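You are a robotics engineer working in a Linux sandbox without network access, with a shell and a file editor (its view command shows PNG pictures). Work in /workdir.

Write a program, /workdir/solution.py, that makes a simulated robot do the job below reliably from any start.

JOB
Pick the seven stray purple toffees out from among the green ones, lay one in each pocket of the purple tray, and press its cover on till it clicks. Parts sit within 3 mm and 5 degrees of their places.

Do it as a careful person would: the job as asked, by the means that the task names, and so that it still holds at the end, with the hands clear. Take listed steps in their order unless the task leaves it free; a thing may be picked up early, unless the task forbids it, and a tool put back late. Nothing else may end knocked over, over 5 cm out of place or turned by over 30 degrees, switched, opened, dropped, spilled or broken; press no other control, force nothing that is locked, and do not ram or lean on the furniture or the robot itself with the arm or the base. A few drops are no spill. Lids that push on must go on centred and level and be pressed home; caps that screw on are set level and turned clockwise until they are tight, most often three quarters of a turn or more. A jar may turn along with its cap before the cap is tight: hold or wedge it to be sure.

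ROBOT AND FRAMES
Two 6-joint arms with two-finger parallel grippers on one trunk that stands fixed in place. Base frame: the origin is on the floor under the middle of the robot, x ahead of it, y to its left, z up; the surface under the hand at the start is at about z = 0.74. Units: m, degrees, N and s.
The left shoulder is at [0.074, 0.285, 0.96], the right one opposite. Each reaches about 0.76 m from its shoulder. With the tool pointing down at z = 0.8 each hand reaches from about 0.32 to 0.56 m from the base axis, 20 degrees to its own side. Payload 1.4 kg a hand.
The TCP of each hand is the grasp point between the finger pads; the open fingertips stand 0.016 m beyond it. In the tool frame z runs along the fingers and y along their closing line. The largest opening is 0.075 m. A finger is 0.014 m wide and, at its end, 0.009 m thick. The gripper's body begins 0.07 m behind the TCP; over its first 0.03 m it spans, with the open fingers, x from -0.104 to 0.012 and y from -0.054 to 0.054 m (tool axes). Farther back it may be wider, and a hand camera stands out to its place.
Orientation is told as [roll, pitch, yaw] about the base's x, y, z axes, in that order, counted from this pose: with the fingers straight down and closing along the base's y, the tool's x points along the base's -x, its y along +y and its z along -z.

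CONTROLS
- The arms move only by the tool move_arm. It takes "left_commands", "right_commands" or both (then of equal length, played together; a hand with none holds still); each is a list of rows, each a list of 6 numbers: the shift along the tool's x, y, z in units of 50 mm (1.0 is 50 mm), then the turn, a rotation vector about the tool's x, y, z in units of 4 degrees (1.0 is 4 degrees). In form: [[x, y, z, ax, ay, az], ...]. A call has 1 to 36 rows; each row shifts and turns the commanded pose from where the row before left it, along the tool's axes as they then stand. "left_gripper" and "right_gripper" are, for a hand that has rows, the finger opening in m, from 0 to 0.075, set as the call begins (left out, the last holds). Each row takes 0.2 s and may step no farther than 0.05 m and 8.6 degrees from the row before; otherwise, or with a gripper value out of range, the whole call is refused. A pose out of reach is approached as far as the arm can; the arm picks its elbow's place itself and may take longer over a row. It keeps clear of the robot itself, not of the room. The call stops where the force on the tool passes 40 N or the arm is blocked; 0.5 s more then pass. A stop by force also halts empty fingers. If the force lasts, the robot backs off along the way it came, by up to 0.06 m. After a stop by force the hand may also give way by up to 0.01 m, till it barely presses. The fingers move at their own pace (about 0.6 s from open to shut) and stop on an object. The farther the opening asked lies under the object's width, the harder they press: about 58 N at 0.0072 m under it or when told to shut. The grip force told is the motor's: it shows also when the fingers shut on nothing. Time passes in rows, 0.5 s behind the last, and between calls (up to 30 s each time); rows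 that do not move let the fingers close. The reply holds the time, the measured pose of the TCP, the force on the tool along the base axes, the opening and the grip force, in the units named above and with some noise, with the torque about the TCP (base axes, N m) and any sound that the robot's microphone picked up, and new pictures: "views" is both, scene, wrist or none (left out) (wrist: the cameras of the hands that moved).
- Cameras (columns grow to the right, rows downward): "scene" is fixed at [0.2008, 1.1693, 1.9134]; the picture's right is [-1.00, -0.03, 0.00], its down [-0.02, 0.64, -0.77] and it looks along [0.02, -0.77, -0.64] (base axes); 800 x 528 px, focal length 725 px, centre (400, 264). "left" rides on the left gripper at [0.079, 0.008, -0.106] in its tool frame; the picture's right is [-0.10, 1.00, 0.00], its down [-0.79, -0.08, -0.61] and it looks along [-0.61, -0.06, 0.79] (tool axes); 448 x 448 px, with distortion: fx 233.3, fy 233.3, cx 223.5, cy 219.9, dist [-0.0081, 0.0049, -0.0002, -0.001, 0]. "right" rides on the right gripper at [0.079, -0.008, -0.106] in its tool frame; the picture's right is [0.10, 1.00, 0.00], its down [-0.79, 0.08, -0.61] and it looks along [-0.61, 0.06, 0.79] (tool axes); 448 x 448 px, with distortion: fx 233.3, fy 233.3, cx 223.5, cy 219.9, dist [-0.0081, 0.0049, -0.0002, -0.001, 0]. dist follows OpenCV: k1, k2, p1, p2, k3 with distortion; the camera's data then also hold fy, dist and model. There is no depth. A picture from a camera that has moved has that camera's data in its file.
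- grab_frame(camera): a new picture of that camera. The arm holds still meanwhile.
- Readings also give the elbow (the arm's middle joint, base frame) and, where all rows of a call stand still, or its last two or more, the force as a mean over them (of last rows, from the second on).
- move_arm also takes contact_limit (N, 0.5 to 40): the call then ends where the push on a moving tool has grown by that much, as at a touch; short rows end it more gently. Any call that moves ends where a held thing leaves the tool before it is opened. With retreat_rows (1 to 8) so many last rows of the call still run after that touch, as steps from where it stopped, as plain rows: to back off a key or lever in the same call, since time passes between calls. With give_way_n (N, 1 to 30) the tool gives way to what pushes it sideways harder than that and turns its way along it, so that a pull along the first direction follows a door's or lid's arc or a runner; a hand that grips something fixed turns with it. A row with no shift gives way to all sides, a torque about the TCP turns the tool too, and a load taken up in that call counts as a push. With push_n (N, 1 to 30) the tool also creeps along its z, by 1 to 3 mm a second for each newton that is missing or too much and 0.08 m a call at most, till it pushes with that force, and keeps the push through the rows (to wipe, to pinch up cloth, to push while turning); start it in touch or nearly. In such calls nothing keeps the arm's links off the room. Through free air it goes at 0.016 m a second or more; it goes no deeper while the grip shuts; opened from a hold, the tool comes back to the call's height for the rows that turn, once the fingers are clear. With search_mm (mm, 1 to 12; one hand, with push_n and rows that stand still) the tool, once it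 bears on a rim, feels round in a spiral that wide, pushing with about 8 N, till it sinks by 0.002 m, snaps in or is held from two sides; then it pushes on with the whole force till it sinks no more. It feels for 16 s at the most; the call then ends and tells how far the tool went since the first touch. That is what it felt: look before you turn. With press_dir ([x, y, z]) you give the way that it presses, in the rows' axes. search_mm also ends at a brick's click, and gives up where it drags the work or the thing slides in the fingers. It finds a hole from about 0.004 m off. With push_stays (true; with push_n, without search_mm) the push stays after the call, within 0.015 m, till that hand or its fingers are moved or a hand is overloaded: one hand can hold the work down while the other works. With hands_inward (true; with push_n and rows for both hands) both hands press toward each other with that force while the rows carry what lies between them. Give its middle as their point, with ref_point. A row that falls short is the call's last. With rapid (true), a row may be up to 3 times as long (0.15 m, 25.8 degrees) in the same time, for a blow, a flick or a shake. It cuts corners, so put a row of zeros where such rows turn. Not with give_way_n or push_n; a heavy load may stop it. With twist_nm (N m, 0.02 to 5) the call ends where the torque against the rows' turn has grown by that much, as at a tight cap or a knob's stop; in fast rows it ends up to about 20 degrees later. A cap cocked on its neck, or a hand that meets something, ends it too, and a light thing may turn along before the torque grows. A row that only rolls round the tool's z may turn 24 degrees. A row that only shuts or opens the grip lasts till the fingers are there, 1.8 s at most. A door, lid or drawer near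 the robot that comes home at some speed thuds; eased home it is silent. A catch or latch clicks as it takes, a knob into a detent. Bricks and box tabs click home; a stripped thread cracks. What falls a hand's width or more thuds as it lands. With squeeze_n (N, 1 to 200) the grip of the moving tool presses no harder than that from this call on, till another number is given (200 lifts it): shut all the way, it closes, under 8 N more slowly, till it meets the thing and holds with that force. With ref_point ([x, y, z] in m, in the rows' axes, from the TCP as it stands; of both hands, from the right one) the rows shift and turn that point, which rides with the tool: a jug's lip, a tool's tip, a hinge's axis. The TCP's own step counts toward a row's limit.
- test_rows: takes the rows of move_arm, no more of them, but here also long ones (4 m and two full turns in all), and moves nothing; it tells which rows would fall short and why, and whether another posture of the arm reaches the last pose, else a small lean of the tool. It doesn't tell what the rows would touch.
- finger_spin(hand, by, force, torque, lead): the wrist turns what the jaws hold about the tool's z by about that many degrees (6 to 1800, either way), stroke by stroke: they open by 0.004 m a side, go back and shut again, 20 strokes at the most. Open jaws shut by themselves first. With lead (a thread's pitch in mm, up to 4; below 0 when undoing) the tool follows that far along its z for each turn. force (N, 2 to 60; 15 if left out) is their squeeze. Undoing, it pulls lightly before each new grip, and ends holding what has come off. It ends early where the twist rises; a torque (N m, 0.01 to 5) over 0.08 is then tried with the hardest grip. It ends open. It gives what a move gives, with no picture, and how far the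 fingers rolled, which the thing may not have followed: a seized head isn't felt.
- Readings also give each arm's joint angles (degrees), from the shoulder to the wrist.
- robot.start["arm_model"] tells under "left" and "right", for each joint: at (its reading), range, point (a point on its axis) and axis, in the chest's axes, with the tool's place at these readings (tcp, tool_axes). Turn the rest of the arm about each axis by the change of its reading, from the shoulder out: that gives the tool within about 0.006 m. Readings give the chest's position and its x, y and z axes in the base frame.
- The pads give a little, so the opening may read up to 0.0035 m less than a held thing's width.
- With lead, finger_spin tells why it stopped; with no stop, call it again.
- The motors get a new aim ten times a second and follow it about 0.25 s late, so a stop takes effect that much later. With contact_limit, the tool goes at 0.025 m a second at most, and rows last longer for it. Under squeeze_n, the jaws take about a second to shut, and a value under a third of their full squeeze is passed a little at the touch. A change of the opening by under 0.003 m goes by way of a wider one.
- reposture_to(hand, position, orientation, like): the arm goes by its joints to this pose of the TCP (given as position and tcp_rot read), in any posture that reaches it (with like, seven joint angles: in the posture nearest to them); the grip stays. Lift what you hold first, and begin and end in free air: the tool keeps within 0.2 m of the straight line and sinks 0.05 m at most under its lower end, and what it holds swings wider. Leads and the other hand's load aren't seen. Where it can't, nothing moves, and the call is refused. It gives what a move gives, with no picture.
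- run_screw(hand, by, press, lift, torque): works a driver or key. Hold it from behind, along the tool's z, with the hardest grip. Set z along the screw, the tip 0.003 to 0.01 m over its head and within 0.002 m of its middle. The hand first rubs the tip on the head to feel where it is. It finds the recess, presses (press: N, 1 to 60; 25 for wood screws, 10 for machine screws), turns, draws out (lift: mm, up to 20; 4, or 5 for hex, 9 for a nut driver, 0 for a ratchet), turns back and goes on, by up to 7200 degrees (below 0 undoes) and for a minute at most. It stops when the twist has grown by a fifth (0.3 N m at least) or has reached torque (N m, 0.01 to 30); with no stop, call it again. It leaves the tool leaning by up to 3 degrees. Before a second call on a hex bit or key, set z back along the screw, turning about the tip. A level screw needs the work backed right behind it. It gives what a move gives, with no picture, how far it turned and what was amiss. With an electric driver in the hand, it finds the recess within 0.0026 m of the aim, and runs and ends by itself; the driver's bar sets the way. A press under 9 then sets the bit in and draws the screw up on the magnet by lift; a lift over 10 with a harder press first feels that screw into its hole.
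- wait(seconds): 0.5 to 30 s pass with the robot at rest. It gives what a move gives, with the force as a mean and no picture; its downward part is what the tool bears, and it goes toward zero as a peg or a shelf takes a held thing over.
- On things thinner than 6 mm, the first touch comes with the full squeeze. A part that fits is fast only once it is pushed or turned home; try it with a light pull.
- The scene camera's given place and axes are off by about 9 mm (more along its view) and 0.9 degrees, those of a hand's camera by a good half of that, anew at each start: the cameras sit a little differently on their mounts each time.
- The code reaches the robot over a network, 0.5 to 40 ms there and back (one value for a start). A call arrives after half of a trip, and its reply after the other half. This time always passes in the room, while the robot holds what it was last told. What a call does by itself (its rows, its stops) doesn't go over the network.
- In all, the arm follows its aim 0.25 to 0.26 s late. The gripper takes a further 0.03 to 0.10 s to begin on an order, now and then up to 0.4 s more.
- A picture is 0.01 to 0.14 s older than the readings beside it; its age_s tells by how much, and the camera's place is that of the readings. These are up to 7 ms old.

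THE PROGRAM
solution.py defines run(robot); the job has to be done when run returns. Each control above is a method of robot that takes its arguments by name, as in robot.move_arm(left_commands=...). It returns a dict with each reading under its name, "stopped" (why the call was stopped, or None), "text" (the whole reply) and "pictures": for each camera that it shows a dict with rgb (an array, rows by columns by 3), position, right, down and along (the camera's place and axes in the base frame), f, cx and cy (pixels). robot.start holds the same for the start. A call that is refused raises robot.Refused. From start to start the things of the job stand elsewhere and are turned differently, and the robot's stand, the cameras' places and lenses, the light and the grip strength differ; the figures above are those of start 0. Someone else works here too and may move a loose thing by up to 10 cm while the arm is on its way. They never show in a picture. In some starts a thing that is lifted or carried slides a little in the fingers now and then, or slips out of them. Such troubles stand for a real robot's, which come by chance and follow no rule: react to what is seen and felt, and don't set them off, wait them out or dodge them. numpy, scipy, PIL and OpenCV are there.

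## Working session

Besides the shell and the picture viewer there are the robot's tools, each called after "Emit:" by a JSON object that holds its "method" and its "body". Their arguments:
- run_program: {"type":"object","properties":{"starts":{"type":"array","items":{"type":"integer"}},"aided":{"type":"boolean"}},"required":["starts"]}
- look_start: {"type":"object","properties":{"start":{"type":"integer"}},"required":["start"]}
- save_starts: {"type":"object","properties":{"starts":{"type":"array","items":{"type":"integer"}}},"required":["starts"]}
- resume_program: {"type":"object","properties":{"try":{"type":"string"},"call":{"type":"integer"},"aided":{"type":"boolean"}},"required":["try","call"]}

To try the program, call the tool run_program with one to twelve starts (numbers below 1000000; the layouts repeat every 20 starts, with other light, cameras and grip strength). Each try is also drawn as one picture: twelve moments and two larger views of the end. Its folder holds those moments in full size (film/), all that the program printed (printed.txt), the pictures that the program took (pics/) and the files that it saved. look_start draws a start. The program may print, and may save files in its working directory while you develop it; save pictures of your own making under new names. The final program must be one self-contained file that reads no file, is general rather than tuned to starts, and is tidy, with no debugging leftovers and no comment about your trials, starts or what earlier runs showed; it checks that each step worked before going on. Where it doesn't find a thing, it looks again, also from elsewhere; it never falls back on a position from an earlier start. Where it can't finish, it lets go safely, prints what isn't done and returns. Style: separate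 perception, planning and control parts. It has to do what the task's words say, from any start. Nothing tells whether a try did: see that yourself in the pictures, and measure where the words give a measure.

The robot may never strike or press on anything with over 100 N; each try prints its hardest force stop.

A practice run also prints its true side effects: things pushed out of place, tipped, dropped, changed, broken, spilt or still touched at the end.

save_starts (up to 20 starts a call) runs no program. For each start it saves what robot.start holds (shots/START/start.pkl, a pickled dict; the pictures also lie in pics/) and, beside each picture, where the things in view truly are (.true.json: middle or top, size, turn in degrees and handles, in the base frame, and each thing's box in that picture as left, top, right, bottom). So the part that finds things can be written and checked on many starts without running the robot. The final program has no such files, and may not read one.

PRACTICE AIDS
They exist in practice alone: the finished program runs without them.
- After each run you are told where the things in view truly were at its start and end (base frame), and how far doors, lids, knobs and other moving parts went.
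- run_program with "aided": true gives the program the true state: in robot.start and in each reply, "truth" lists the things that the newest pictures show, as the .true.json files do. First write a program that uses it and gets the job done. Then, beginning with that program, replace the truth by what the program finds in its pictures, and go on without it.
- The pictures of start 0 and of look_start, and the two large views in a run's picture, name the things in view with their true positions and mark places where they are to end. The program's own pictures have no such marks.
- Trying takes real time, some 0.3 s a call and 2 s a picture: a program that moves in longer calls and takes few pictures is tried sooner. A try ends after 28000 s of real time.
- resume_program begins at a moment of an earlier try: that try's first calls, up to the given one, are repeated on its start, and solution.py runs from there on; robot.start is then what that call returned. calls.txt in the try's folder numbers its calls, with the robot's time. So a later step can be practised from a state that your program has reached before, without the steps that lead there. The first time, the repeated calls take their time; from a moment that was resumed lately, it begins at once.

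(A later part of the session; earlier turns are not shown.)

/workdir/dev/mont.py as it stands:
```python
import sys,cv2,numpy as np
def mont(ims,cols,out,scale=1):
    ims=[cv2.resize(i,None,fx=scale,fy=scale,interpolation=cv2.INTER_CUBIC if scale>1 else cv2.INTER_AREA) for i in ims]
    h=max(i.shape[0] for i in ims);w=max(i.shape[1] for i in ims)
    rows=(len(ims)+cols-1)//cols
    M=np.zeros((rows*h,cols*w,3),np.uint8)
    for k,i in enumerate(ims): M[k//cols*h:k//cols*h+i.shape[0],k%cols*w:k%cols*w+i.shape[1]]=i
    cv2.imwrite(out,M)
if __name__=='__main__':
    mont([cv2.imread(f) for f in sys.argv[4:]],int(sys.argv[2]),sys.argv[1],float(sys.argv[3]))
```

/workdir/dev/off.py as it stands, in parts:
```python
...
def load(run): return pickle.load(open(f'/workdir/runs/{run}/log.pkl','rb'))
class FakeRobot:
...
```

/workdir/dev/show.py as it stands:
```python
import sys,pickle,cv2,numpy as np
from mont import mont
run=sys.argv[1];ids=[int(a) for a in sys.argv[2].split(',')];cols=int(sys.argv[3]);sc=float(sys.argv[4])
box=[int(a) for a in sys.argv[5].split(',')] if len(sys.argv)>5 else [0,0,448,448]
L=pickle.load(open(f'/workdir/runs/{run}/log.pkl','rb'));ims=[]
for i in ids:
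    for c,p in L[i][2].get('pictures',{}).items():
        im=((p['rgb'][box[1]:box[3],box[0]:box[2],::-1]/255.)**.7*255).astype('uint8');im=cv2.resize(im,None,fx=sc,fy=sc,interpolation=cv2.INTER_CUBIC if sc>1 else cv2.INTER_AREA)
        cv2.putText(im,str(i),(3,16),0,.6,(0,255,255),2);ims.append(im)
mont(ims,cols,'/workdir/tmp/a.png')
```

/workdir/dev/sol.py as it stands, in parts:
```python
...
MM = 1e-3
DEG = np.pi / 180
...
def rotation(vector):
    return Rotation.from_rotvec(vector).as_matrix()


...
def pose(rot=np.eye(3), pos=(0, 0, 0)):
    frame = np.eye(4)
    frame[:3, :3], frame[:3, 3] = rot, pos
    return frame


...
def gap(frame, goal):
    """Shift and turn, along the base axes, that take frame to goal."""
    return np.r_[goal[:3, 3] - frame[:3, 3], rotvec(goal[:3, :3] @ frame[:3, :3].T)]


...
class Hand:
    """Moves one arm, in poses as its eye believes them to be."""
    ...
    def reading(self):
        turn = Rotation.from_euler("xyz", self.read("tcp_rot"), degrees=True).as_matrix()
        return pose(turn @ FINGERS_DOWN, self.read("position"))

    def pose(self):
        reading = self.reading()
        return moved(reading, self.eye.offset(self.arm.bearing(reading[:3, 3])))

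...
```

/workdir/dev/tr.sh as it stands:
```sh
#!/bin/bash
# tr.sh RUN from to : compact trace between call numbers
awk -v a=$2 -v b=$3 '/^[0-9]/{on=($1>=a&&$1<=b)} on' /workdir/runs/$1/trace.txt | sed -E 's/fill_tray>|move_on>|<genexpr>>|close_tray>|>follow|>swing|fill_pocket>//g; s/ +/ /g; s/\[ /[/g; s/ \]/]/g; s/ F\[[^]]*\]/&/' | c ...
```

View /workdir/tmp/a.png

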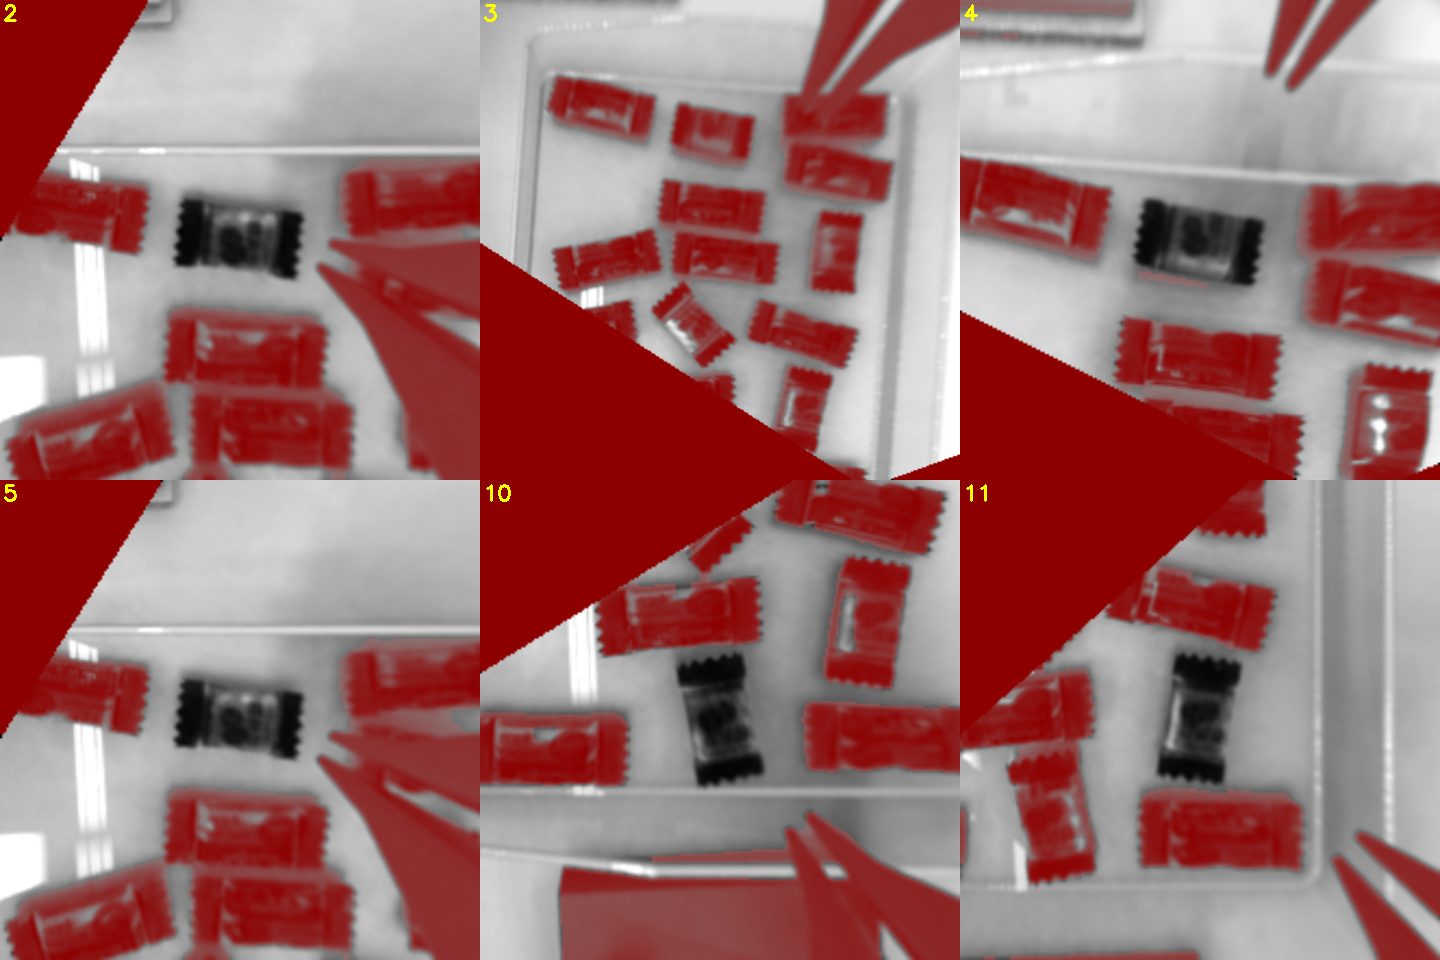

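```bash
cd /workdir; dev/tr.sh 015_start3 79 83 200 | grep -v "pocket [0-9]"; dev/tr.sh 015_start3 111 114 200 | grep -v "pocket [0-9]";  python3 dev/show.py 015_start3 82,83,112,113 4 1
```

```text
79 148.4 inspect_tray>look_at r [0.3159, -0.3534, 0.8411] [2.4, 25.0, -11.9] F[1.2, 0.3, -0.7] w0.0037 g0.1 
 # level match_tray 1 [242.78 -340.54 740.] -92.12 219 370 [-1.04 -5.2 -10.51] True
 # ['empty', 'empty', 'empty', 'empty', 'filled', 'filled', 'filled']
80 150.9 survey>locate_bin>look_at r [0.3152, -0.1069, 0.9192] [1.4, 5.4, 38.2] F[2.9, 1.8, -0.8] w0.0037 g0.0 
 # bin score 41.0
 # toffees [([437, -72, 741], 0.92), ([335, -11, 746], 0.92), ([352, 88, 746], 0.78)]
 # level match_bin 4 [347.1 -37.34 740.] -90.03 86 136 [-2.26 -5.13 -4.34] True
 # bin score 42.73
 # toffees [([441, -74, 746], 0.92), ([337, -13, 749], 0.92), ([355, 87, 747], 0.81)]
 # level match_bin 4 [347.13 -37.38 740.] -90.03 86 136 [-2.28 -5.13 -4.32] True
 # toffees [([441, -74, 746], 0.92), ([337, -13, 749], 0.92), ([355, 87, 746], 0.81)]
81 154.2 survey>look_at r [0.3279, -0.0017, 0.9026] [2.1, -4.8, 48.8] F[4.8, 3.7, 0.8] w0.0037 g0.1 
 # toffees [([435, -74, 745], 0.92), ([332, -14, 749], 0.97), ([418, 40, 746], 0.92), ([349, 85, 747], 0.94)]
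 # NEXT [434.63 -73.87 745.37] 2.91
82 156.4 plan>examine>look_at r [0.448, -0.0676, 0.8242] [2.4, 6.4, 31.1] F[-4.8, -2.7, -0.4] w0.0037 g0.1 
 # bin score 17.31
 # toffees [([414, -79, 735], 0.97), ([398, 36, 731], 0.86)]
 # level match_bin 3 [326.69 -39.93 740.] -90.02 42 136 [-1.36 -6.65 13.09] True
 # bin score 24.2
 # toffees [([415, -77, 751], 0.97), ([399, 39, 750], 0.92), ([331, 89, 749], 0.58), ([315, -16, 759], 0.42)]
 # level match_bin 4 [328.01 -35.88 740.] -90.46 45 136 [-1.38 -8.34 12.55] True
 # toffees [([417, -75, 750], 0.97)]
 # plan 146 (0, np.float64(16.3), 0.042, array([-15., -0., 0.]), np.float64(0.0028))
83 162.6 pick r [0.4132, -0.0748, 0.8162] [6.5, 11.7, -89.1] F[4.5, 1.2, -1.7] w0.042 g0.1 
 # toffee [420.26 -75.31 750.69] 0.35 0.06
 # toffees []
111 229.4 plan>examine>look_at>work_with l [0.2805, 0.3985, 0.9861] [-2.2, -0.2, -0.3] F[4.3, 1.8, 2.0] w0.0373 g0.0 
112 231.8 plan>examine>look_at r [0.2676, -0.1341, 0.814] [2.7, 7.9, 39.0] F[2.5, -0.4, -0.1] w0.0053 g0.1 
 # bin score 22.21
 # toffees [([271, -107, 771], 0.67)]
 # level match_bin 2 [349.2 -41.67 740.] -90.2 68 136 [-2.42 -6.17 14.94] True
 # bin score 34.26
 # toffees [([270, -108, 770], 0.69)]
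 # level match_bin 1 [348.02 -41.93 740.] -90.14 68 136 [-2.25 -5.21 14.61] True
 # toffees [([269, -108, 768], 0.69)]
 # plan 152 (0, np.float64(1.5), 0.042, array([0., 0., 0.]), np.float64(0.005))
113 234.8 pick r [0.2724, -0.1066, 0.8302] [-3.3, 19.3, -15.3] F[-0.7, -0.4, -1.3] w0.0422 g0.0 
 # toffee [269.05 -104.81 773.15] 74.47 1.0
114 235.9 pick>go r [0.274, -0.1031, 0.7972] [-3.3, 19.2, -16.7] F[0.5, 0.5, 2.2] w0.0422 g0.0 
 # toffee [268.86 -104.86 773.11] 74.67 0.92
 # steer [-2.65 -2.44 -6.93 -0.02 0.44 0.4]
```

View /workdir/tmp/a.png

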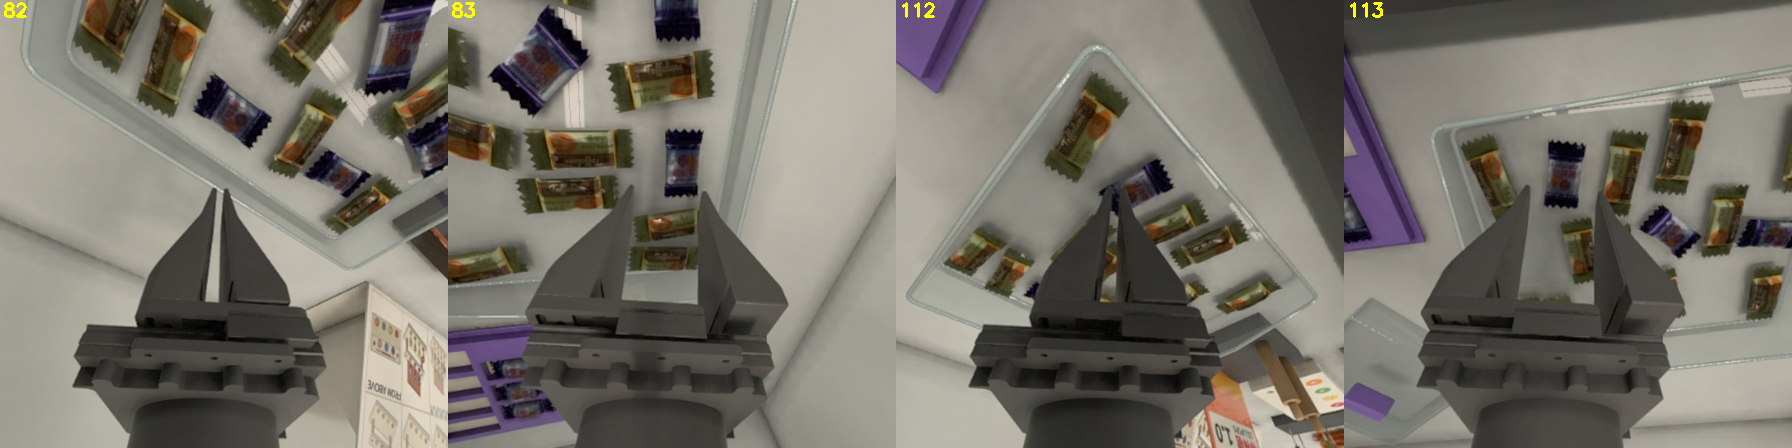

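```bash
cd /workdir/dev; python3 - <<'E'
from off import *
L=load('015_start3');h=Hand(FakeRobot(L),'right');cmd=h.reading()
for i,(n,k,r,who) in enumerate(L):
    if 'right_commands' not in k: continue
    for row in k['right_commands']: cmd=cmd@pose(rotation(np.array(row[3:])*4*DEG),np.array(row[:3])*.05)
    h.reply=r
    g=gap(cmd,h.reading())/([MM]*3+[DEG]*3)
    if np.abs(g[3:]).max()>1.5 or np.abs(g[:3]).max()>6 or i in (81,82,112): print(i,who[-30:],len(k['right_commands']),g.round(1),r['right_joint angles'],r['right_force'],r['right_ft_torque'],r['pictures'].get('right',{}).get('age_s'))
    if r['stopped'] or any('out of reach' in a for a in r): cmd=h.reading()
print(L[82][2]['text'][:900])
print(np.round(L[82][1]['right_commands'],2))
E
```

```text
36 _on><genexpr>>slide_free>nudge 4 [ 9.7  6.2  4.6  1.3 -1.5  0.1] [36.6, 35.5, 0.0, 110.5, 41.2, 95.6, -60.3] [2.4, 0.6, 2.4] [0.07, 0.08, 0.01] None
77 genexpr>>fill_pocket>pick>grip 6 [ 4.5  3.9  7.3  0.6 -0.6 -0. ] [44.6, 45.7, 0.0, 88.4, 42.3, 87.7, 0.4] [-0.7, -0.4, 2.6] [-0.02, -0.01, -0.02] 0.049
78 recover>rise 4 [ 1.1  0.8 -6.3 -0.5  0.3  0.1] [44.6, 40.3, 0.0, 83.8, 53.7, 87.7, 0.4] [0.1, 0.5, -1.2] [0.03, -0.06, 0.03] None
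81 survey>look_at>swing 4 [ 2.9 -1.5  0.5 -0.2 -0.1 -0.1] [47.3, 35.8, 0.0, 74.5, 65.0, 87.7, -1.5] [4.8, 3.7, 0.8] [-0.01, 0.11, 0.02] 0.051
82 ket>plan>examine>look_at>swing 6 [-3.  -1.9 -2.2 -0.6  1.1 -0.1] [30.2, 72.0, 0.0, 27.9, 86.5, 87.8, -0.9] [-4.8, -2.7, -0.4] [0.03, 0.04, -0.01] 0.053
89 ><genexpr>>fill_pocket>pick>go 2 [11.5 12.4 22.9  3.3 -2.8 -0.4] [53.3, 68.8, 0.0, 35.5, 75.8, 87.3, -25.3] [3.5, 2.6, 5.4] [0.54, -0.24, -0.04] 0.052
112 ket>plan>examine>look_at>swing 9 [ 1.9  2.   1.2  0.2 -0.1 -0.1] [37.4, 26.9, 0.0, 113.3, 47.8, 87.5, -1.7] [2.5, -0.4, -0.1] [0.06, -0.01, 0.04] 0.055
134 _on><genexpr>>fill_pocket>rise 1 [ 0.3  1.3 -6.2 -0.2  0.3 -0.2] [45.0, 38.5, 0.0, 86.7, 52.2, 87.5, 0.8] [0.3, -0.6, -1.0] [0.0, -0.06, 0.01] None
169 >>fill_pocket>pick>steer>nudge 1 [ 2.4  5.6 13.5  0.9 -0.4  0.2] [54.1, 69.8, 0.0, 42.4, 71.2, 89.1, -24.9] [-0.2, 0.4, 6.1] [0.29, 0.07, -0.02] 0.038
177 _on><genexpr>>slide_free>nudge 4 [ 9.8  8.9  6.1  1.4 -1.3  0.1] [54.7, 44.3, 0.0, 94.2, 46.2, 97.1, -80.2] [2.6, 1.9, 2.3] [0.01, 0.07, 0.05] None
182 _on><genexpr>>slide_free>nudge 5 [ 1.9  3.8  6.4  0.3 -0.   0.2] [50.7, 62.4, 0.0, 55.8, 61.5, 96.5, 61.9] [2.4, 0.6, 3.7] [0.05, -0.06, -0.01] None
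183 _on><genexpr>>slide_free>nudge 4 [ 0.7  5.5  6.4  0.4 -0.2  0.1] [49.8, 64.8, 0.0, 51.1, 63.4, 96.5, 61.1] [-2.0, -1.9, 0.2] [0.02, -0.04, -0.03] None
195 >>fill_pocket>put_in_pocket>go 3 [ 8.4  2.   1.9 -0.3 -0.2  0. ] [-8.8, -2.4, 0.0, 154.0, 24.5, 86.7, -7.4] [3.5, 0.3, 1.8] [-0.1, 0.59, -0.09] 0.022
196 _on><genexpr>>fill_pocket>rise 3 [  8.3   1.9 -42.   -0.3  -0.2   0. ] [-8.8, -2.4, 0.0, 154.0, 24.6, 86.8, -7.4] [2.1, 1.0, 0.3] [-0.02, 0.0, 0.02] None
200 recover>rise 2 [  0.   -0.1 -29.6   0.    0.1  -0. ] [-10.0, -3.0, 0.0, 154.1, 25.7, 86.8, -8.2] [4.5, 1.0, 4.2] [-0.08, 0.98, 0.0] None
203 recover>set_down>nudge 4 [-4.2  6.   7.1  1.1 -0.2  0.4] [45.2, 45.5, 0.0, 91.2, 39.9, 87.9, 0.9] [-2.9, -1.3, 3.7] [0.01, -0.05, -0.04] None
204 recover>set_down>release>grip 3 [-4.3  6.2  7.2  1.1 -0.2  0.4] [45.2, 45.5, 0.0, 91.2, 39.9, 87.8, 0.9] [-1.0, -1.1, 2.5] [-0.06, 0.07, 0.0] None
205 recover>set_down>release>rise 4 [-6.   3.1 -3.9  0.5  0.4  0.4] [45.0, 39.4, 0.0, 87.3, 50.7, 87.8, 0.7] [2.5, 2.4, -1.6] [0.06, -0.03, 0.02] None
time: 156.4
left_position: [0.2813, 0.4008, 0.9812]
left_tcp_rot: [-1.9, -0.4, 0.1]
left_force: [0.3, 0.1, -0.8]
left_ft_torque: [0.03, 0.0, 0.0]
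left_width: 0.0033
left_grasp_force: 0.1
left_joint angles: [-22.0, 2.8, 0.0, 101.5, 76.1, 88.0, -21.9]
left_elbow: [0.088, 0.314, 1.2272]
right_position: [0.448, -0.0676, 0.8242]
right_tcp_rot: [2.4, 6.4, 31.1]
right_force: [-4.8, -2.7, -0.4]
right_ft_torque: [0.03, 0.04, -0.01]
right_width: 0.0037
right_grasp_force: 0.1
right_joint angles: [30.2, 72.0, 0.0, 27.9, 86.5, 87.8, -0.9]
right_elbow: [0.2951, -0.1638, 1.0391]
right joints allow a turn about the tool's z of: [120.0, -120.0]
chest position: [-0.0001, -0.0002, 0.96]
chest axes: [[1.0, 0.0, 0.0], [0.0, 1.0, 0.0], [0.0, 0.0, 1.0]]
[[-0.28 -0.49  0.17  0.09  0.41  0.77]
 [-0.23 -0.44  0.21  0.02  0.38  0.75]
 [-0.19 -0.45  0.23  0.    0.38  0.75]
 [-0.15 -0.46  0.26 -0.02  0.38  0.75]
 [-0.11 -0.46  0.28 -0.04  0.38  0.75]
 [-0.06 -0.47  0.3  -0.06  0.38  0.75]]
```

```bash
cd /workdir && wc -l dev/p1.py dev/p2.py dev/p3.py && cat dev/mk.sh
```

```text
  713 dev/p1.py
  372 dev/p2.py
  453 dev/p3.py
 1538 total
#!/bin/bash
cd /workdir; cat dev/p1.py dev/p2.py ${1:-dev/p3.py} dev/harness.py > solution.py; cp solution.py dev/sol.py; python3 -m py_compile solution.py
```

```bash
cd /workdir && sed -n 1,480p dev/p1.py
```

```text
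"""Sort the purple toffees into the tasting tray and press its cover on.

The joint readings are degrees off and the hand cameras sit loosely, so every
fine step is steered by pictures: outlines of the parts are fitted to the hand
camera's image, and the camera is tied to the tool by finding the fingertips.
The right hand fills and closes the tray; the left hand brings within its reach
the toffees that lie too far away.

Lengths are in metres and angles in radians. Poses are 4 x 4 matrices.
"""
from collections import namedtuple
from dataclasses import dataclass
from itertools import product

import cv2
import numpy as np
from scipy.ndimage import map_coordinates
from scipy.spatial.transform import Rotation

MM = 1e-3
DEG = np.pi / 180

# The parts. A toffee's frame is at its middle, those of the others lie under theirs.
TABLE_Z = 0.74
TOFFEE_HALF = np.array([15.5, 30, 8]) * MM
LYING_Z = TABLE_Z + 4 * MM + TOFFEE_HALF[2]
BIN_HALF, BIN_WALL = np.array([160, 135]) * MM, 4 * MM
BIN_RIM_PROFILE = np.array([(-135, -27), (35, 50)]) * MM    # height over y: the front is lower
TRAY_HALF = np.array([101, 85]) * MM
DECK_HALF = np.array([94.2, 78.3]) * MM
FLANGE_H, POCKET_FLOOR_H, DECK_H = 4.7 * MM, 6.2 * MM, 14 * MM
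POCKET_HALF = np.array([17.7, 32.3]) * MM
LINER_INSET = 1.15 * MM
POCKETS = np.array([(44.2 * (i - 1.5), -36.1) for i in range(4)]
                   + [(44.2 * (i - 1), 36.1) for i in range(3)]) * MM
COVER_HALF = np.array([98, 82, 14.4]) * MM
HANDLE_HALF = np.array([7.6, 24.3, 10.7]) * MM
HANDLE_H = 2 * COVER_HALF[2] + HANDLE_HALF[2]
COVER_HOME_H = 6 * MM

# The robot. The plate that carries the arms overhangs the table's near edge.
FINGERS_DOWN = np.diag([-1.0, 1.0, -1.0])
FULL_OPENING = 75 * MM
FINGER_REACH, FINGER_HALF_WIDTH = 16 * MM, 7 * MM
FINGER_STEPS = ((-7, 7, 9, 16), (-34, 7, 14, 4), (-42, 7, 22, -13))    # in mm: from x, to x, thickness, end z
SEEN_TIP = np.array([7.5, 1.7, 12.7]) * MM
BODY_END = np.array([-104, 0, -70]) * MM
PLATE_X, PLATE_Z = 0.165, 0.865


# ------------------------------------------------------------------ geometry

def rotation(vector):
    return Rotation.from_rotvec(vector).as_matrix()


def rotvec(matrix):
    return Rotation.from_matrix(matrix).as_rotvec()


def pose(rot=np.eye(3), pos=(0, 0, 0)):
    frame = np.eye(4)
    frame[:3, :3], frame[:3, 3] = rot, pos
    return frame


def flat_pose(x, y, z, yaw):
    return pose(rotation([0, 0, yaw]), (x, y, z))


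def inverse(frame):
    return pose(frame[:3, :3].T, -frame[:3, :3].T @ frame[:3, 3])


def transform(frame, points):
    return np.asarray(points) @ frame[:3, :3].T + frame[:3, 3]


def small_move(six):
    return pose(rotation(six[3:]), six[:3])


def shifted(frame, x=0.0, y=0.0, z=0.0):
    return pose(frame[:3, :3], frame[:3, 3] + (x, y, z))


def gap(frame, goal):
    """Shift and turn, along the base axes, that take frame to goal."""
    return np.r_[goal[:3, 3] - frame[:3, 3], rotvec(goal[:3, :3] @ frame[:3, :3].T)]


def moved(frame, six):
    return pose(rotation(six[3:]) @ frame[:3, :3], frame[:3, 3] + six[:3])


def apart(frame, other):
    """The level distance between two poses."""
    return np.linalg.norm(frame[:2, 3] - other[:2, 3])


def yaw_of(frame):
    return np.arctan2(frame[1, 0], frame[0, 0])


def flattened(frame):
    return flat_pose(*frame[:3, 3], np.arctan2(-frame[0, 1], frame[1, 1]))


def both_ways(frame):
    """A symmetric part's pose and the same turned by half a turn."""
    return [frame, frame @ flat_pose(0, 0, 0, np.pi)]


def wrap(angle, period=2 * np.pi):
    return (angle + period / 2) % period - period / 2


def orthonormal(matrix):
    u, _, vt = np.linalg.svd(matrix)
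    return u @ vt


def tool_pose(pos, yaw, lean=0.0):
    """Fingers down; a positive lean points them away from the hand's camera."""
    return pose(rotation([0, 0, yaw]) @ rotation([0, -lean, 0]) @ FINGERS_DOWN, pos)


def with_z(points, z=0.0):
    return np.concatenate([points, np.broadcast_to(z, points.shape[:-1])[..., None]], axis=-1)


def underside(half):
    """The lower corners of a box."""
    return np.array(list(product((-1, 1), (-1, 1), (-1,)))) * half


SIDES = np.array([(1.0, 0), (-1, 0), (0, 1), (0, -1)])


def rectangle_points(half, step, inset):
    """Points along the sides of a rectangle, with their outward normals."""
    points, normals = [], []
    for normal in SIDES:
        along = np.array([-normal[1], normal[0]])
        reach = np.abs(along) @ half - inset
        spots = np.linspace(-reach, reach, int(2 * reach / step) + 1)[:, None]
        points.append(normal * half + spots * along)
        normals.append(normal + 0 * spots)
    return np.vstack(points), np.vstack(normals)


def box_silhouette(half, height, eye, step):
    """Points on the edges that bound a box as seen from eye, with their normals and directions."""
    centre = np.array([0, 0, height])
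    points, normals, directions = [], [], []
    for axis, along in enumerate(np.eye(3)):
        spots = np.arange(step / 2 - half[axis], half[axis] - step / 4, step)[:, None]
        for one, other in product((-1, 1), repeat=2):
            faces = np.array([one * np.roll(along, 1), other * np.roll(along, 2)])
            if np.ptp(np.sign(faces @ (eye - centre) - np.abs(faces) @ half)) > 0:
                points.append(centre + faces.sum(0) * half + spots * along)
                normals.append(faces.sum(0) + 0 * spots)
                directions.append(along + 0 * spots)
    return np.vstack(points), np.vstack(normals), np.vstack(directions)


def beyond(frame, half, points):
    """How far the points lie outside a rectangle; negative inside it."""
    return (np.abs(transform(inverse(frame), points)[..., :2]) - half).max(-1)


def pocket_poses(tray):
    """The poses of toffees that sit in the pockets."""
    return [tray @ flat_pose(x, y, POCKET_FLOOR_H + TOFFEE_HALF[2], 0) for x, y in POCKETS]


def robust_fit(residuals, spreads, scale, start=None, rounds=3):
    """Gauss-Newton with a Cauchy loss and a zero-mean prior of the given spreads."""
    information = np.diag(np.asarray(spreads) ** -2.0)
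    x = np.zeros(len(spreads)) if start is None else start
    for _ in range(rounds):
        r = residuals(x)
        jac = np.array([residuals(x + step) - r for step in 1e-6 * np.eye(len(x))]).T / 1e-6
        weight = 1 / (1 + (r / scale) ** 2) / max(scale, 0.6) ** 2
        hessian = jac.T @ (jac * weight[:, None]) + information
        x = x - np.linalg.solve(hessian, jac.T @ (weight * r) + information @ x)
    return x


# ---------------------------------------------------------------- perception

WIDE, NARROW = (9, 6, 4, 2.5), (4, 3, 2.5)    # search radii for edges, in pixels

Fit = namedtuple("Fit", "pose hits")


def sample(image, pixels):
    return map_coordinates(image, [pixels[..., 1], pixels[..., 0]], order=1, cval=np.nan)


class View:
    """A white-balanced picture, scaled so that the table has a brightness of about 1."""

    def __init__(self, picture):
        self.focal = np.array([picture["f"], picture.get("fy", picture["f"])])
        self.centre = np.array([picture["cx"], picture["cy"]])
        self.dist = np.array(picture.get("dist", np.zeros(5)), float)
        axes = np.array([picture["right"], picture["down"], picture["along"]]).T
        self.pose = pose(orthonormal(axes), picture["position"])
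        rgb = np.asarray(picture["rgb"], np.float32)
        pixels = rgb[::3, ::3].reshape(-1, 3)
        grey = pixels[np.ptp(pixels, axis=1) <= max(0.25, np.percentile(
            np.ptp(pixels, axis=1) / (pixels.mean(1) + 1), 20)) * (pixels.mean(1) + 1)]
        light = grey[grey.mean(1) >= 0.6 * np.percentile(grey.mean(1), 90)]
        self.rgb = rgb / np.maximum(np.median(light, axis=0), 1)
        self.red, self.green, self.blue = self.rgb.transpose(2, 0, 1)
        self.soft = cv2.GaussianBlur(self.rgb, (0, 0), 0.8)
        self.tint = self.soft[..., 1:].min(2) - self.soft[..., 0]
        self.purple = (self.soft[..., 2] - self.soft[..., 1]) / (self.soft.mean(2) + 0.1)

    def project(self, points):
        depth = np.maximum(points[..., 2], 1e-3)
        x, y = points[..., 0] / depth, points[..., 1] / depth
        k1, k2, p1, p2, k3 = self.dist
        r2 = np.minimum(x * x + y * y, 4)
        gain = 1 + r2 * (k1 + r2 * (k2 + r2 * k3))
        bent = np.stack([x * gain + 2 * p1 * x * y + p2 * (r2 + 2 * x * x),
                         y * gain + p1 * (r2 + 2 * y * y) + 2 * p2 * x * y], -1)
        return bent * self.focal + self.centre

    def edges(self, image, frame, points, normals, radius, along=None):
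        """The strongest rise in brightness near each model point, along its normal."""
        along = np.cross([0, 0, 1.0], normals) if along is None else along
        at = self.project(transform(frame, points))
        tangent = self.project(transform(frame, points + MM * along)) - at
        tangent /= np.linalg.norm(tangent, axis=1)[:, None] + 1e-9
        normal = np.c_[-tangent[:, 1], tangent[:, 0]]
        outward = self.project(transform(frame, points + MM * normals)) - at
        normal *= np.sign((normal * outward).sum(1))[:, None]
        steps = np.arange(-radius - 1, radius + 1.01, 0.25)
        line = at[:, None] + steps[None, :, None] * normal[:, None]
        profile = sum(sample(image, line + k * tangent[:, None]) for k in (-0.7, 0, 0.7)) / 3
        rise, steps = np.nan_to_num(profile[:, 8:] - profile[:, :-8]), steps[4:-4]
        peak = rise.max(1)
        near_peak = np.abs(steps - steps[rise.argmax(1)][:, None]) < 2
        weight = np.clip(rise - peak[:, None] / 2, 0, None) * near_peak
        offset = (weight * steps).sum(1) / (weight.sum(1) + 1e-9)
        peak = peak * np.isfinite(profile).all(1) * (np.abs(offset) < radius - 0.5)
        return at + offset[:, None] * normal, normal, peak


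class Matches:
    """Model points paired with the picture's edges."""

    def __init__(self, *parts):
        points, pixels, normals, self.good = map(np.concatenate, zip(*parts))
        self.points, self.pixels, self.normals = points[self.good], pixels[self.good], normals[self.good]

    def errors(self, view, frame):
        return ((view.project(transform(frame, self.points)) - self.pixels) * self.normals).sum(1)

    def hits(self, view, frame, within=1.2):
        """For every model point, whether an edge was found right at it."""
        hit = self.good.copy()
        hit[self.good] = np.abs(self.errors(view, frame)) < within
        return hit


TRAY_BORDER, TRAY_BORDER_OUT = rectangle_points(TRAY_HALF, 5 * MM, 12 * MM)


def match_tray(view, frame, radius):
    """The tray's border, then its pockets; which edge shows depends on where the camera is."""
    eye = inverse(frame)[:3, 3]
    away = TRAY_BORDER_OUT
    flange, deck, eye_at = np.abs(away) @ TRAY_HALF, np.abs(away) @ DECK_HALF, away @ eye[:2]
    side_shows = eye_at > flange
    deck_hides = ~side_shows & ((deck - eye_at) / (eye[2] - DECK_H) > (flange - eye_at) / (eye[2] - FLANGE_H))
    border = with_z(TRAY_BORDER + away * np.where(deck_hides, deck - flange, 0)[:, None],
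                    np.where(side_shows, 0, np.where(deck_hides, DECK_H, FLANGE_H)))
    rim, out = rectangle_points(POCKET_HALF, 5 * MM, 5 * MM)
    rim, out = (POCKETS[:, None] + rim).reshape(-1, 2), np.tile(out, (len(POCKETS), 1))
    slope = ((eye[:2] - rim) * out).sum(1) / (eye[2] - DECK_H)
    liner_shows = slope * (DECK_H - POCKET_FLOOR_H) < LINER_INSET
    rim = with_z(rim - out * (LINER_INSET * liner_shows)[:, None], np.where(liner_shows, POCKET_FLOOR_H, DECK_H))
    points = np.vstack([border, rim])
    pixels, normals, rise = view.edges(view.green, frame, points, with_z(np.vstack([away, -out])), radius)
    inside, outside = pixels - 2.5 * normals, pixels + 2.5 * normals
    good = ((rise > 0.1) & (sample(view.purple, inside) > 0.2) & (sample(view.purple, outside) < 0.15)
            & (sample(view.green, outside) > 0.4))
    return Matches((points, pixels, normals, good))


def border_found(hits):
    """Whether the tray's border pins it down both ways."""
    sides = [hits[:len(TRAY_BORDER)][TRAY_BORDER_OUT @ out > 0.5].mean() for out in SIDES]
    return min(max(sides[:2]), max(sides[2:])) > 0.25 and hits.sum() >= 50


BIN_BORDER, BIN_BORDER_OUT = rectangle_points(BIN_HALF, 8 * MM, 15 * MM)


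def bin_outline(eye):
    """Where the tint of the bin's clear walls ends: at the rim, or at the foot of a wall seen from outside."""
    from_inside = BIN_BORDER_OUT @ eye[:2] < np.abs(BIN_BORDER_OUT) @ BIN_HALF
    return with_z(BIN_BORDER, np.interp(BIN_BORDER[:, 1], *BIN_RIM_PROFILE) * from_inside)


def match_bin(view, frame, radius):
    points = bin_outline(inverse(frame)[:3, 3])
    pixels, normals, rise = view.edges(-view.tint, frame, points, with_z(BIN_BORDER_OUT), radius)
    both_sides = pixels + np.array([-2.5, 2.5])[:, None, None] * normals
    inside, outside = sample(view.tint, both_sides)
    good = (rise > 0.01) & (inside - outside > 0.015) & (outside > -0.06) & (sample(view.green, both_sides) > 0.45).all(0)
    return Matches((points, pixels, normals, good))


def toffee_outline():
    """Points on the two crimps: halfway up each tooth, and along the crimps' sides."""
    ends = [(x, s * 28.25, 0, 0, s, 0) for s in (-1, 1) for x in np.arange(-13.95, 14, 3.1)]
    sides = [(s * 15.4, e * y, 0, s, 0, 0) for e in (-1, 1) for s in (-1, 1) for y in (21, 23, 25, 27)]
    table = np.array(ends + sides, float)
    return table[:, :3] * MM, table[:, 3:]


TOFFEE_EDGE, TOFFEE_EDGE_OUT = toffee_outline()


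def match_toffee(view, frame, radius):
    pixels, normals, rise = view.edges(view.blue, frame, TOFFEE_EDGE, TOFFEE_EDGE_OUT, radius)
    inside, outside = pixels - 2.5 * normals, pixels + 2.5 * normals
    dark, light = sample(view.soft[..., 2], inside), sample(view.soft[..., 2], outside)
    crimp = sample(view.purple, inside) > np.where(sample(view.soft[..., 1], inside) < 0.15, -0.02, 0.1)
    good = (rise > 0.07) & (dark < 0.5) & (light > 1.4 * dark) & crimp
    return Matches((TOFFEE_EDGE, pixels, normals, good))


def handle_edges(view, frame, radius):
    points, out, along = box_silhouette(HANDLE_HALF, HANDLE_H, inverse(frame)[:3, 3], 2 * MM)
    pixels, normals, rise = view.edges(view.green, frame, points, out, radius, along)
    inside, outside = sample(view.purple, pixels - 2.5 * normals), sample(view.purple, pixels + 2.5 * normals)
    return points, pixels, normals, (rise > 0.06) & (inside > 0.25) & (outside < 0.7 * inside)


def shell_edges(view, frame, radius):
    points, out, along = box_silhouette(COVER_HALF, COVER_HALF[2], inverse(frame)[:3, 3], 5 * MM)
    pixels, normals, rise = view.edges(view.red, frame, points, out, radius, along)
    inside = pixels - 2.5 * normals
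    return points, pixels, normals, (rise > 0.03) & (sample(view.green, inside) > 0.45) & (sample(view.purple, inside) < 0.15)


def match_handle(view, frame, radius):
    return Matches(handle_edges(view, frame, radius))


def match_cover(view, frame, radius):
    return Matches(handle_edges(view, frame, radius), shell_edges(view, frame, radius))


def find_fingertips(view, mount, opening):
    """The camera's pose on the tool from where the fingertips show, or None if they are unclear."""
    tips = np.array([SEEN_TIP * (1, side, 1) + (0, side * opening / 2, 0) for side in (-1, 1)])
    zoom, found = 8, []
    for column, row in view.project(transform(inverse(mount), tips)).astype(int):
        patch = cv2.resize(view.green[row - 35:row + 55, column - 35:column + 35], None,
                           fx=zoom, fy=zoom, interpolation=cv2.INTER_CUBIC)
        dark, light = np.percentile(patch, 6), np.median(patch[:20 * zoom])
        count, labels = cv2.connectedComponents((patch < (dark + light) / 2).astype(np.uint8))
        rows, columns = np.nonzero(labels == np.bincount(labels[-1], minlength=count + 1)[1:].argmax() + 1)
        if light < 1.8 * dark or len(rows) == 0 or rows.min() == 0:
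            return None
        point = columns[rows < rows.min() + 1.5 * zoom]
        if np.ptp(point) > 9 * zoom:
            return None
        found.append((column - 35.5 + (point.mean() + 0.5) / zoom, row - 35.5 + rows.min() / zoom))

    def errors(x):
        return (view.project(transform(inverse(moved(mount, x)), tips)) - found).ravel() * 4

    x = robust_fit(errors, [30 * MM] * 3 + [1.5 * DEG] * 3, 2.0, rounds=25)
    plausible = np.abs(x[:3]).max() < 16 * MM and np.abs(x[3:]).max() < 2 * DEG
    return moved(mount, x) if plausible else None


class Eye:
    """A hand's camera, and what it tells about the hand's true tilt and height.

    The reading's error is kept as two tilts, in and across the arm's own vertical
    plane, and a height. It is learnt from things that are known to lie flat.
    """

    def __init__(self, mount):
        self.mount, self.calibrated = mount, False
        self.error = np.zeros(3)
        self.view = self.reading = self.bearing = self.levelled_at = None

    def take(self, picture, reading, bearing):
        self.view, self.reading, self.bearing = View(picture), reading, bearing

    def offset(self, bearing, change=0.0):
        tilt_out, tilt_round, height = self.error + change
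        return np.r_[0, 0, height, rotation([0, 0, bearing]) @ (tilt_out, tilt_round, 0)]

    def camera(self, change=0.0):
        return moved(self.reading, self.offset(self.bearing, change)) @ self.mount

    def look_up(self, image, points):
        return sample(image, self.view.project(transform(inverse(self.camera()), points)))

    def from_above(self, image, centre, reach, z, cell):
        """A square map of the image laid on the plane at height z, with each cell's place."""
        span = np.arange(-round(reach / cell), round(reach / cell) + 1) * cell
        places = np.dstack(np.meshgrid(centre[0] + span, centre[1] + span))
        return self.look_up(image, with_z(places, z)).astype(np.float32), places

    def doubt(self):
        """Grows from 0 to 1 with the way that the hand has come since its error was learnt."""
        if self.levelled_at is None:
            return 3.0
        way = gap(self.levelled_at, self.reading)
        return min(1.0, np.linalg.norm(way[:3]) / 0.06 + np.linalg.norm(way[3:]) / (20 * DEG))

    def level(self, things, believable, doubt):
        """Fit things (match, pose) that lie flat, and the hand's error with them; None if it isn't believable."""
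        tilt, slack = (0.15 + doubt) * DEG, (2 + 8 * min(doubt, 1)) * MM
        spreads = np.r_[tilt, tilt, slack / 2, np.tile([slack, slack, slack / 0.15], len(things))]

        def placed(x):
            return [moved(frame, np.r_[dx, dy, 0, 0, 0, turn])
                    for (_, frame), (dx, dy, turn) in zip(things, x[3:].reshape(-1, 3))]

        def seen(x):
            to_camera = inverse(self.camera(x[:3]))
            return [to_camera @ frame for frame in placed(x)]

        def errors(x):
            return np.concatenate([m.errors(self.view, frame) for m, frame in zip(matches, seen(x))])

        x = np.zeros(len(spreads))
        for radius in WIDE if doubt > 0.4 else NARROW:
            matches = [match(self.view, frame, radius) for (match, _), frame in zip(things, seen(x))]
            x = robust_fit(errors, spreads, radius / 5, x)
        hits = matches[0].hits(self.view, seen(x)[0])
        dbg('level', things[0][0].__name__, len(things), placed(x)[0][:3, 3] / MM, yaw_of(placed(x)[0]) / DEG, hits.sum(), len(hits), (self.error + x[:3]) / [DEG, DEG, MM], believable(hits))
        if not believable(hits):
            return None
        self.error, self.levelled_at = self.error + x[:3], self.reading
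        return placed(x)[0]

    def fit(self, match, frame, spreads, radii):
        """Fit one thing in all six ways; spreads are along and about its own axes."""
        start = inverse(self.camera()) @ frame
        x = np.zeros(6)
        for radius in radii:
            matches = match(self.view, start @ small_move(x), radius)
            x = robust_fit(lambda x: matches.errors(self.view, start @ small_move(x)), spreads, radius / 5, x)
        return Fit(frame @ small_move(x), matches.hits(self.view, start @ small_move(x)))

    def hits(self, match, frame, within):
        seen = inverse(self.camera()) @ frame
        return match(self.view, seen, within + 2).hits(self.view, seen, within)


def template_search(top, places, template, reach, yaws):
    """Best score and yaw at every cell for a template given as a function of its own x and y."""
    cell = places[0, 1, 0] - places[0, 0, 0]
    span = np.arange(-round(reach / cell), round(reach / cell) + 1) * cell
    x, y = np.meshgrid(span, span)
    scores = []
    for yaw in yaws:
        kernel = template(x * np.cos(yaw) + y * np.sin(yaw), y * np.cos(yaw) - x * np.sin(yaw))
        kernel = (kernel / kernel[kernel > 0].sum()).astype(np.float32)
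        scores.append(cv2.filter2D(np.nan_to_num(top), -1, kernel, borderType=cv2.BORDER_CONSTANT))
    return np.max(scores, axis=0), np.asarray(yaws)[np.argmax(scores, axis=0)]


def peaks(score, yaw, places, z, least, room):
    """Poses at the best scores, no two within room (half sizes) of each other."""
    found = []
    while score.max() > least and len(found) < 12:
```

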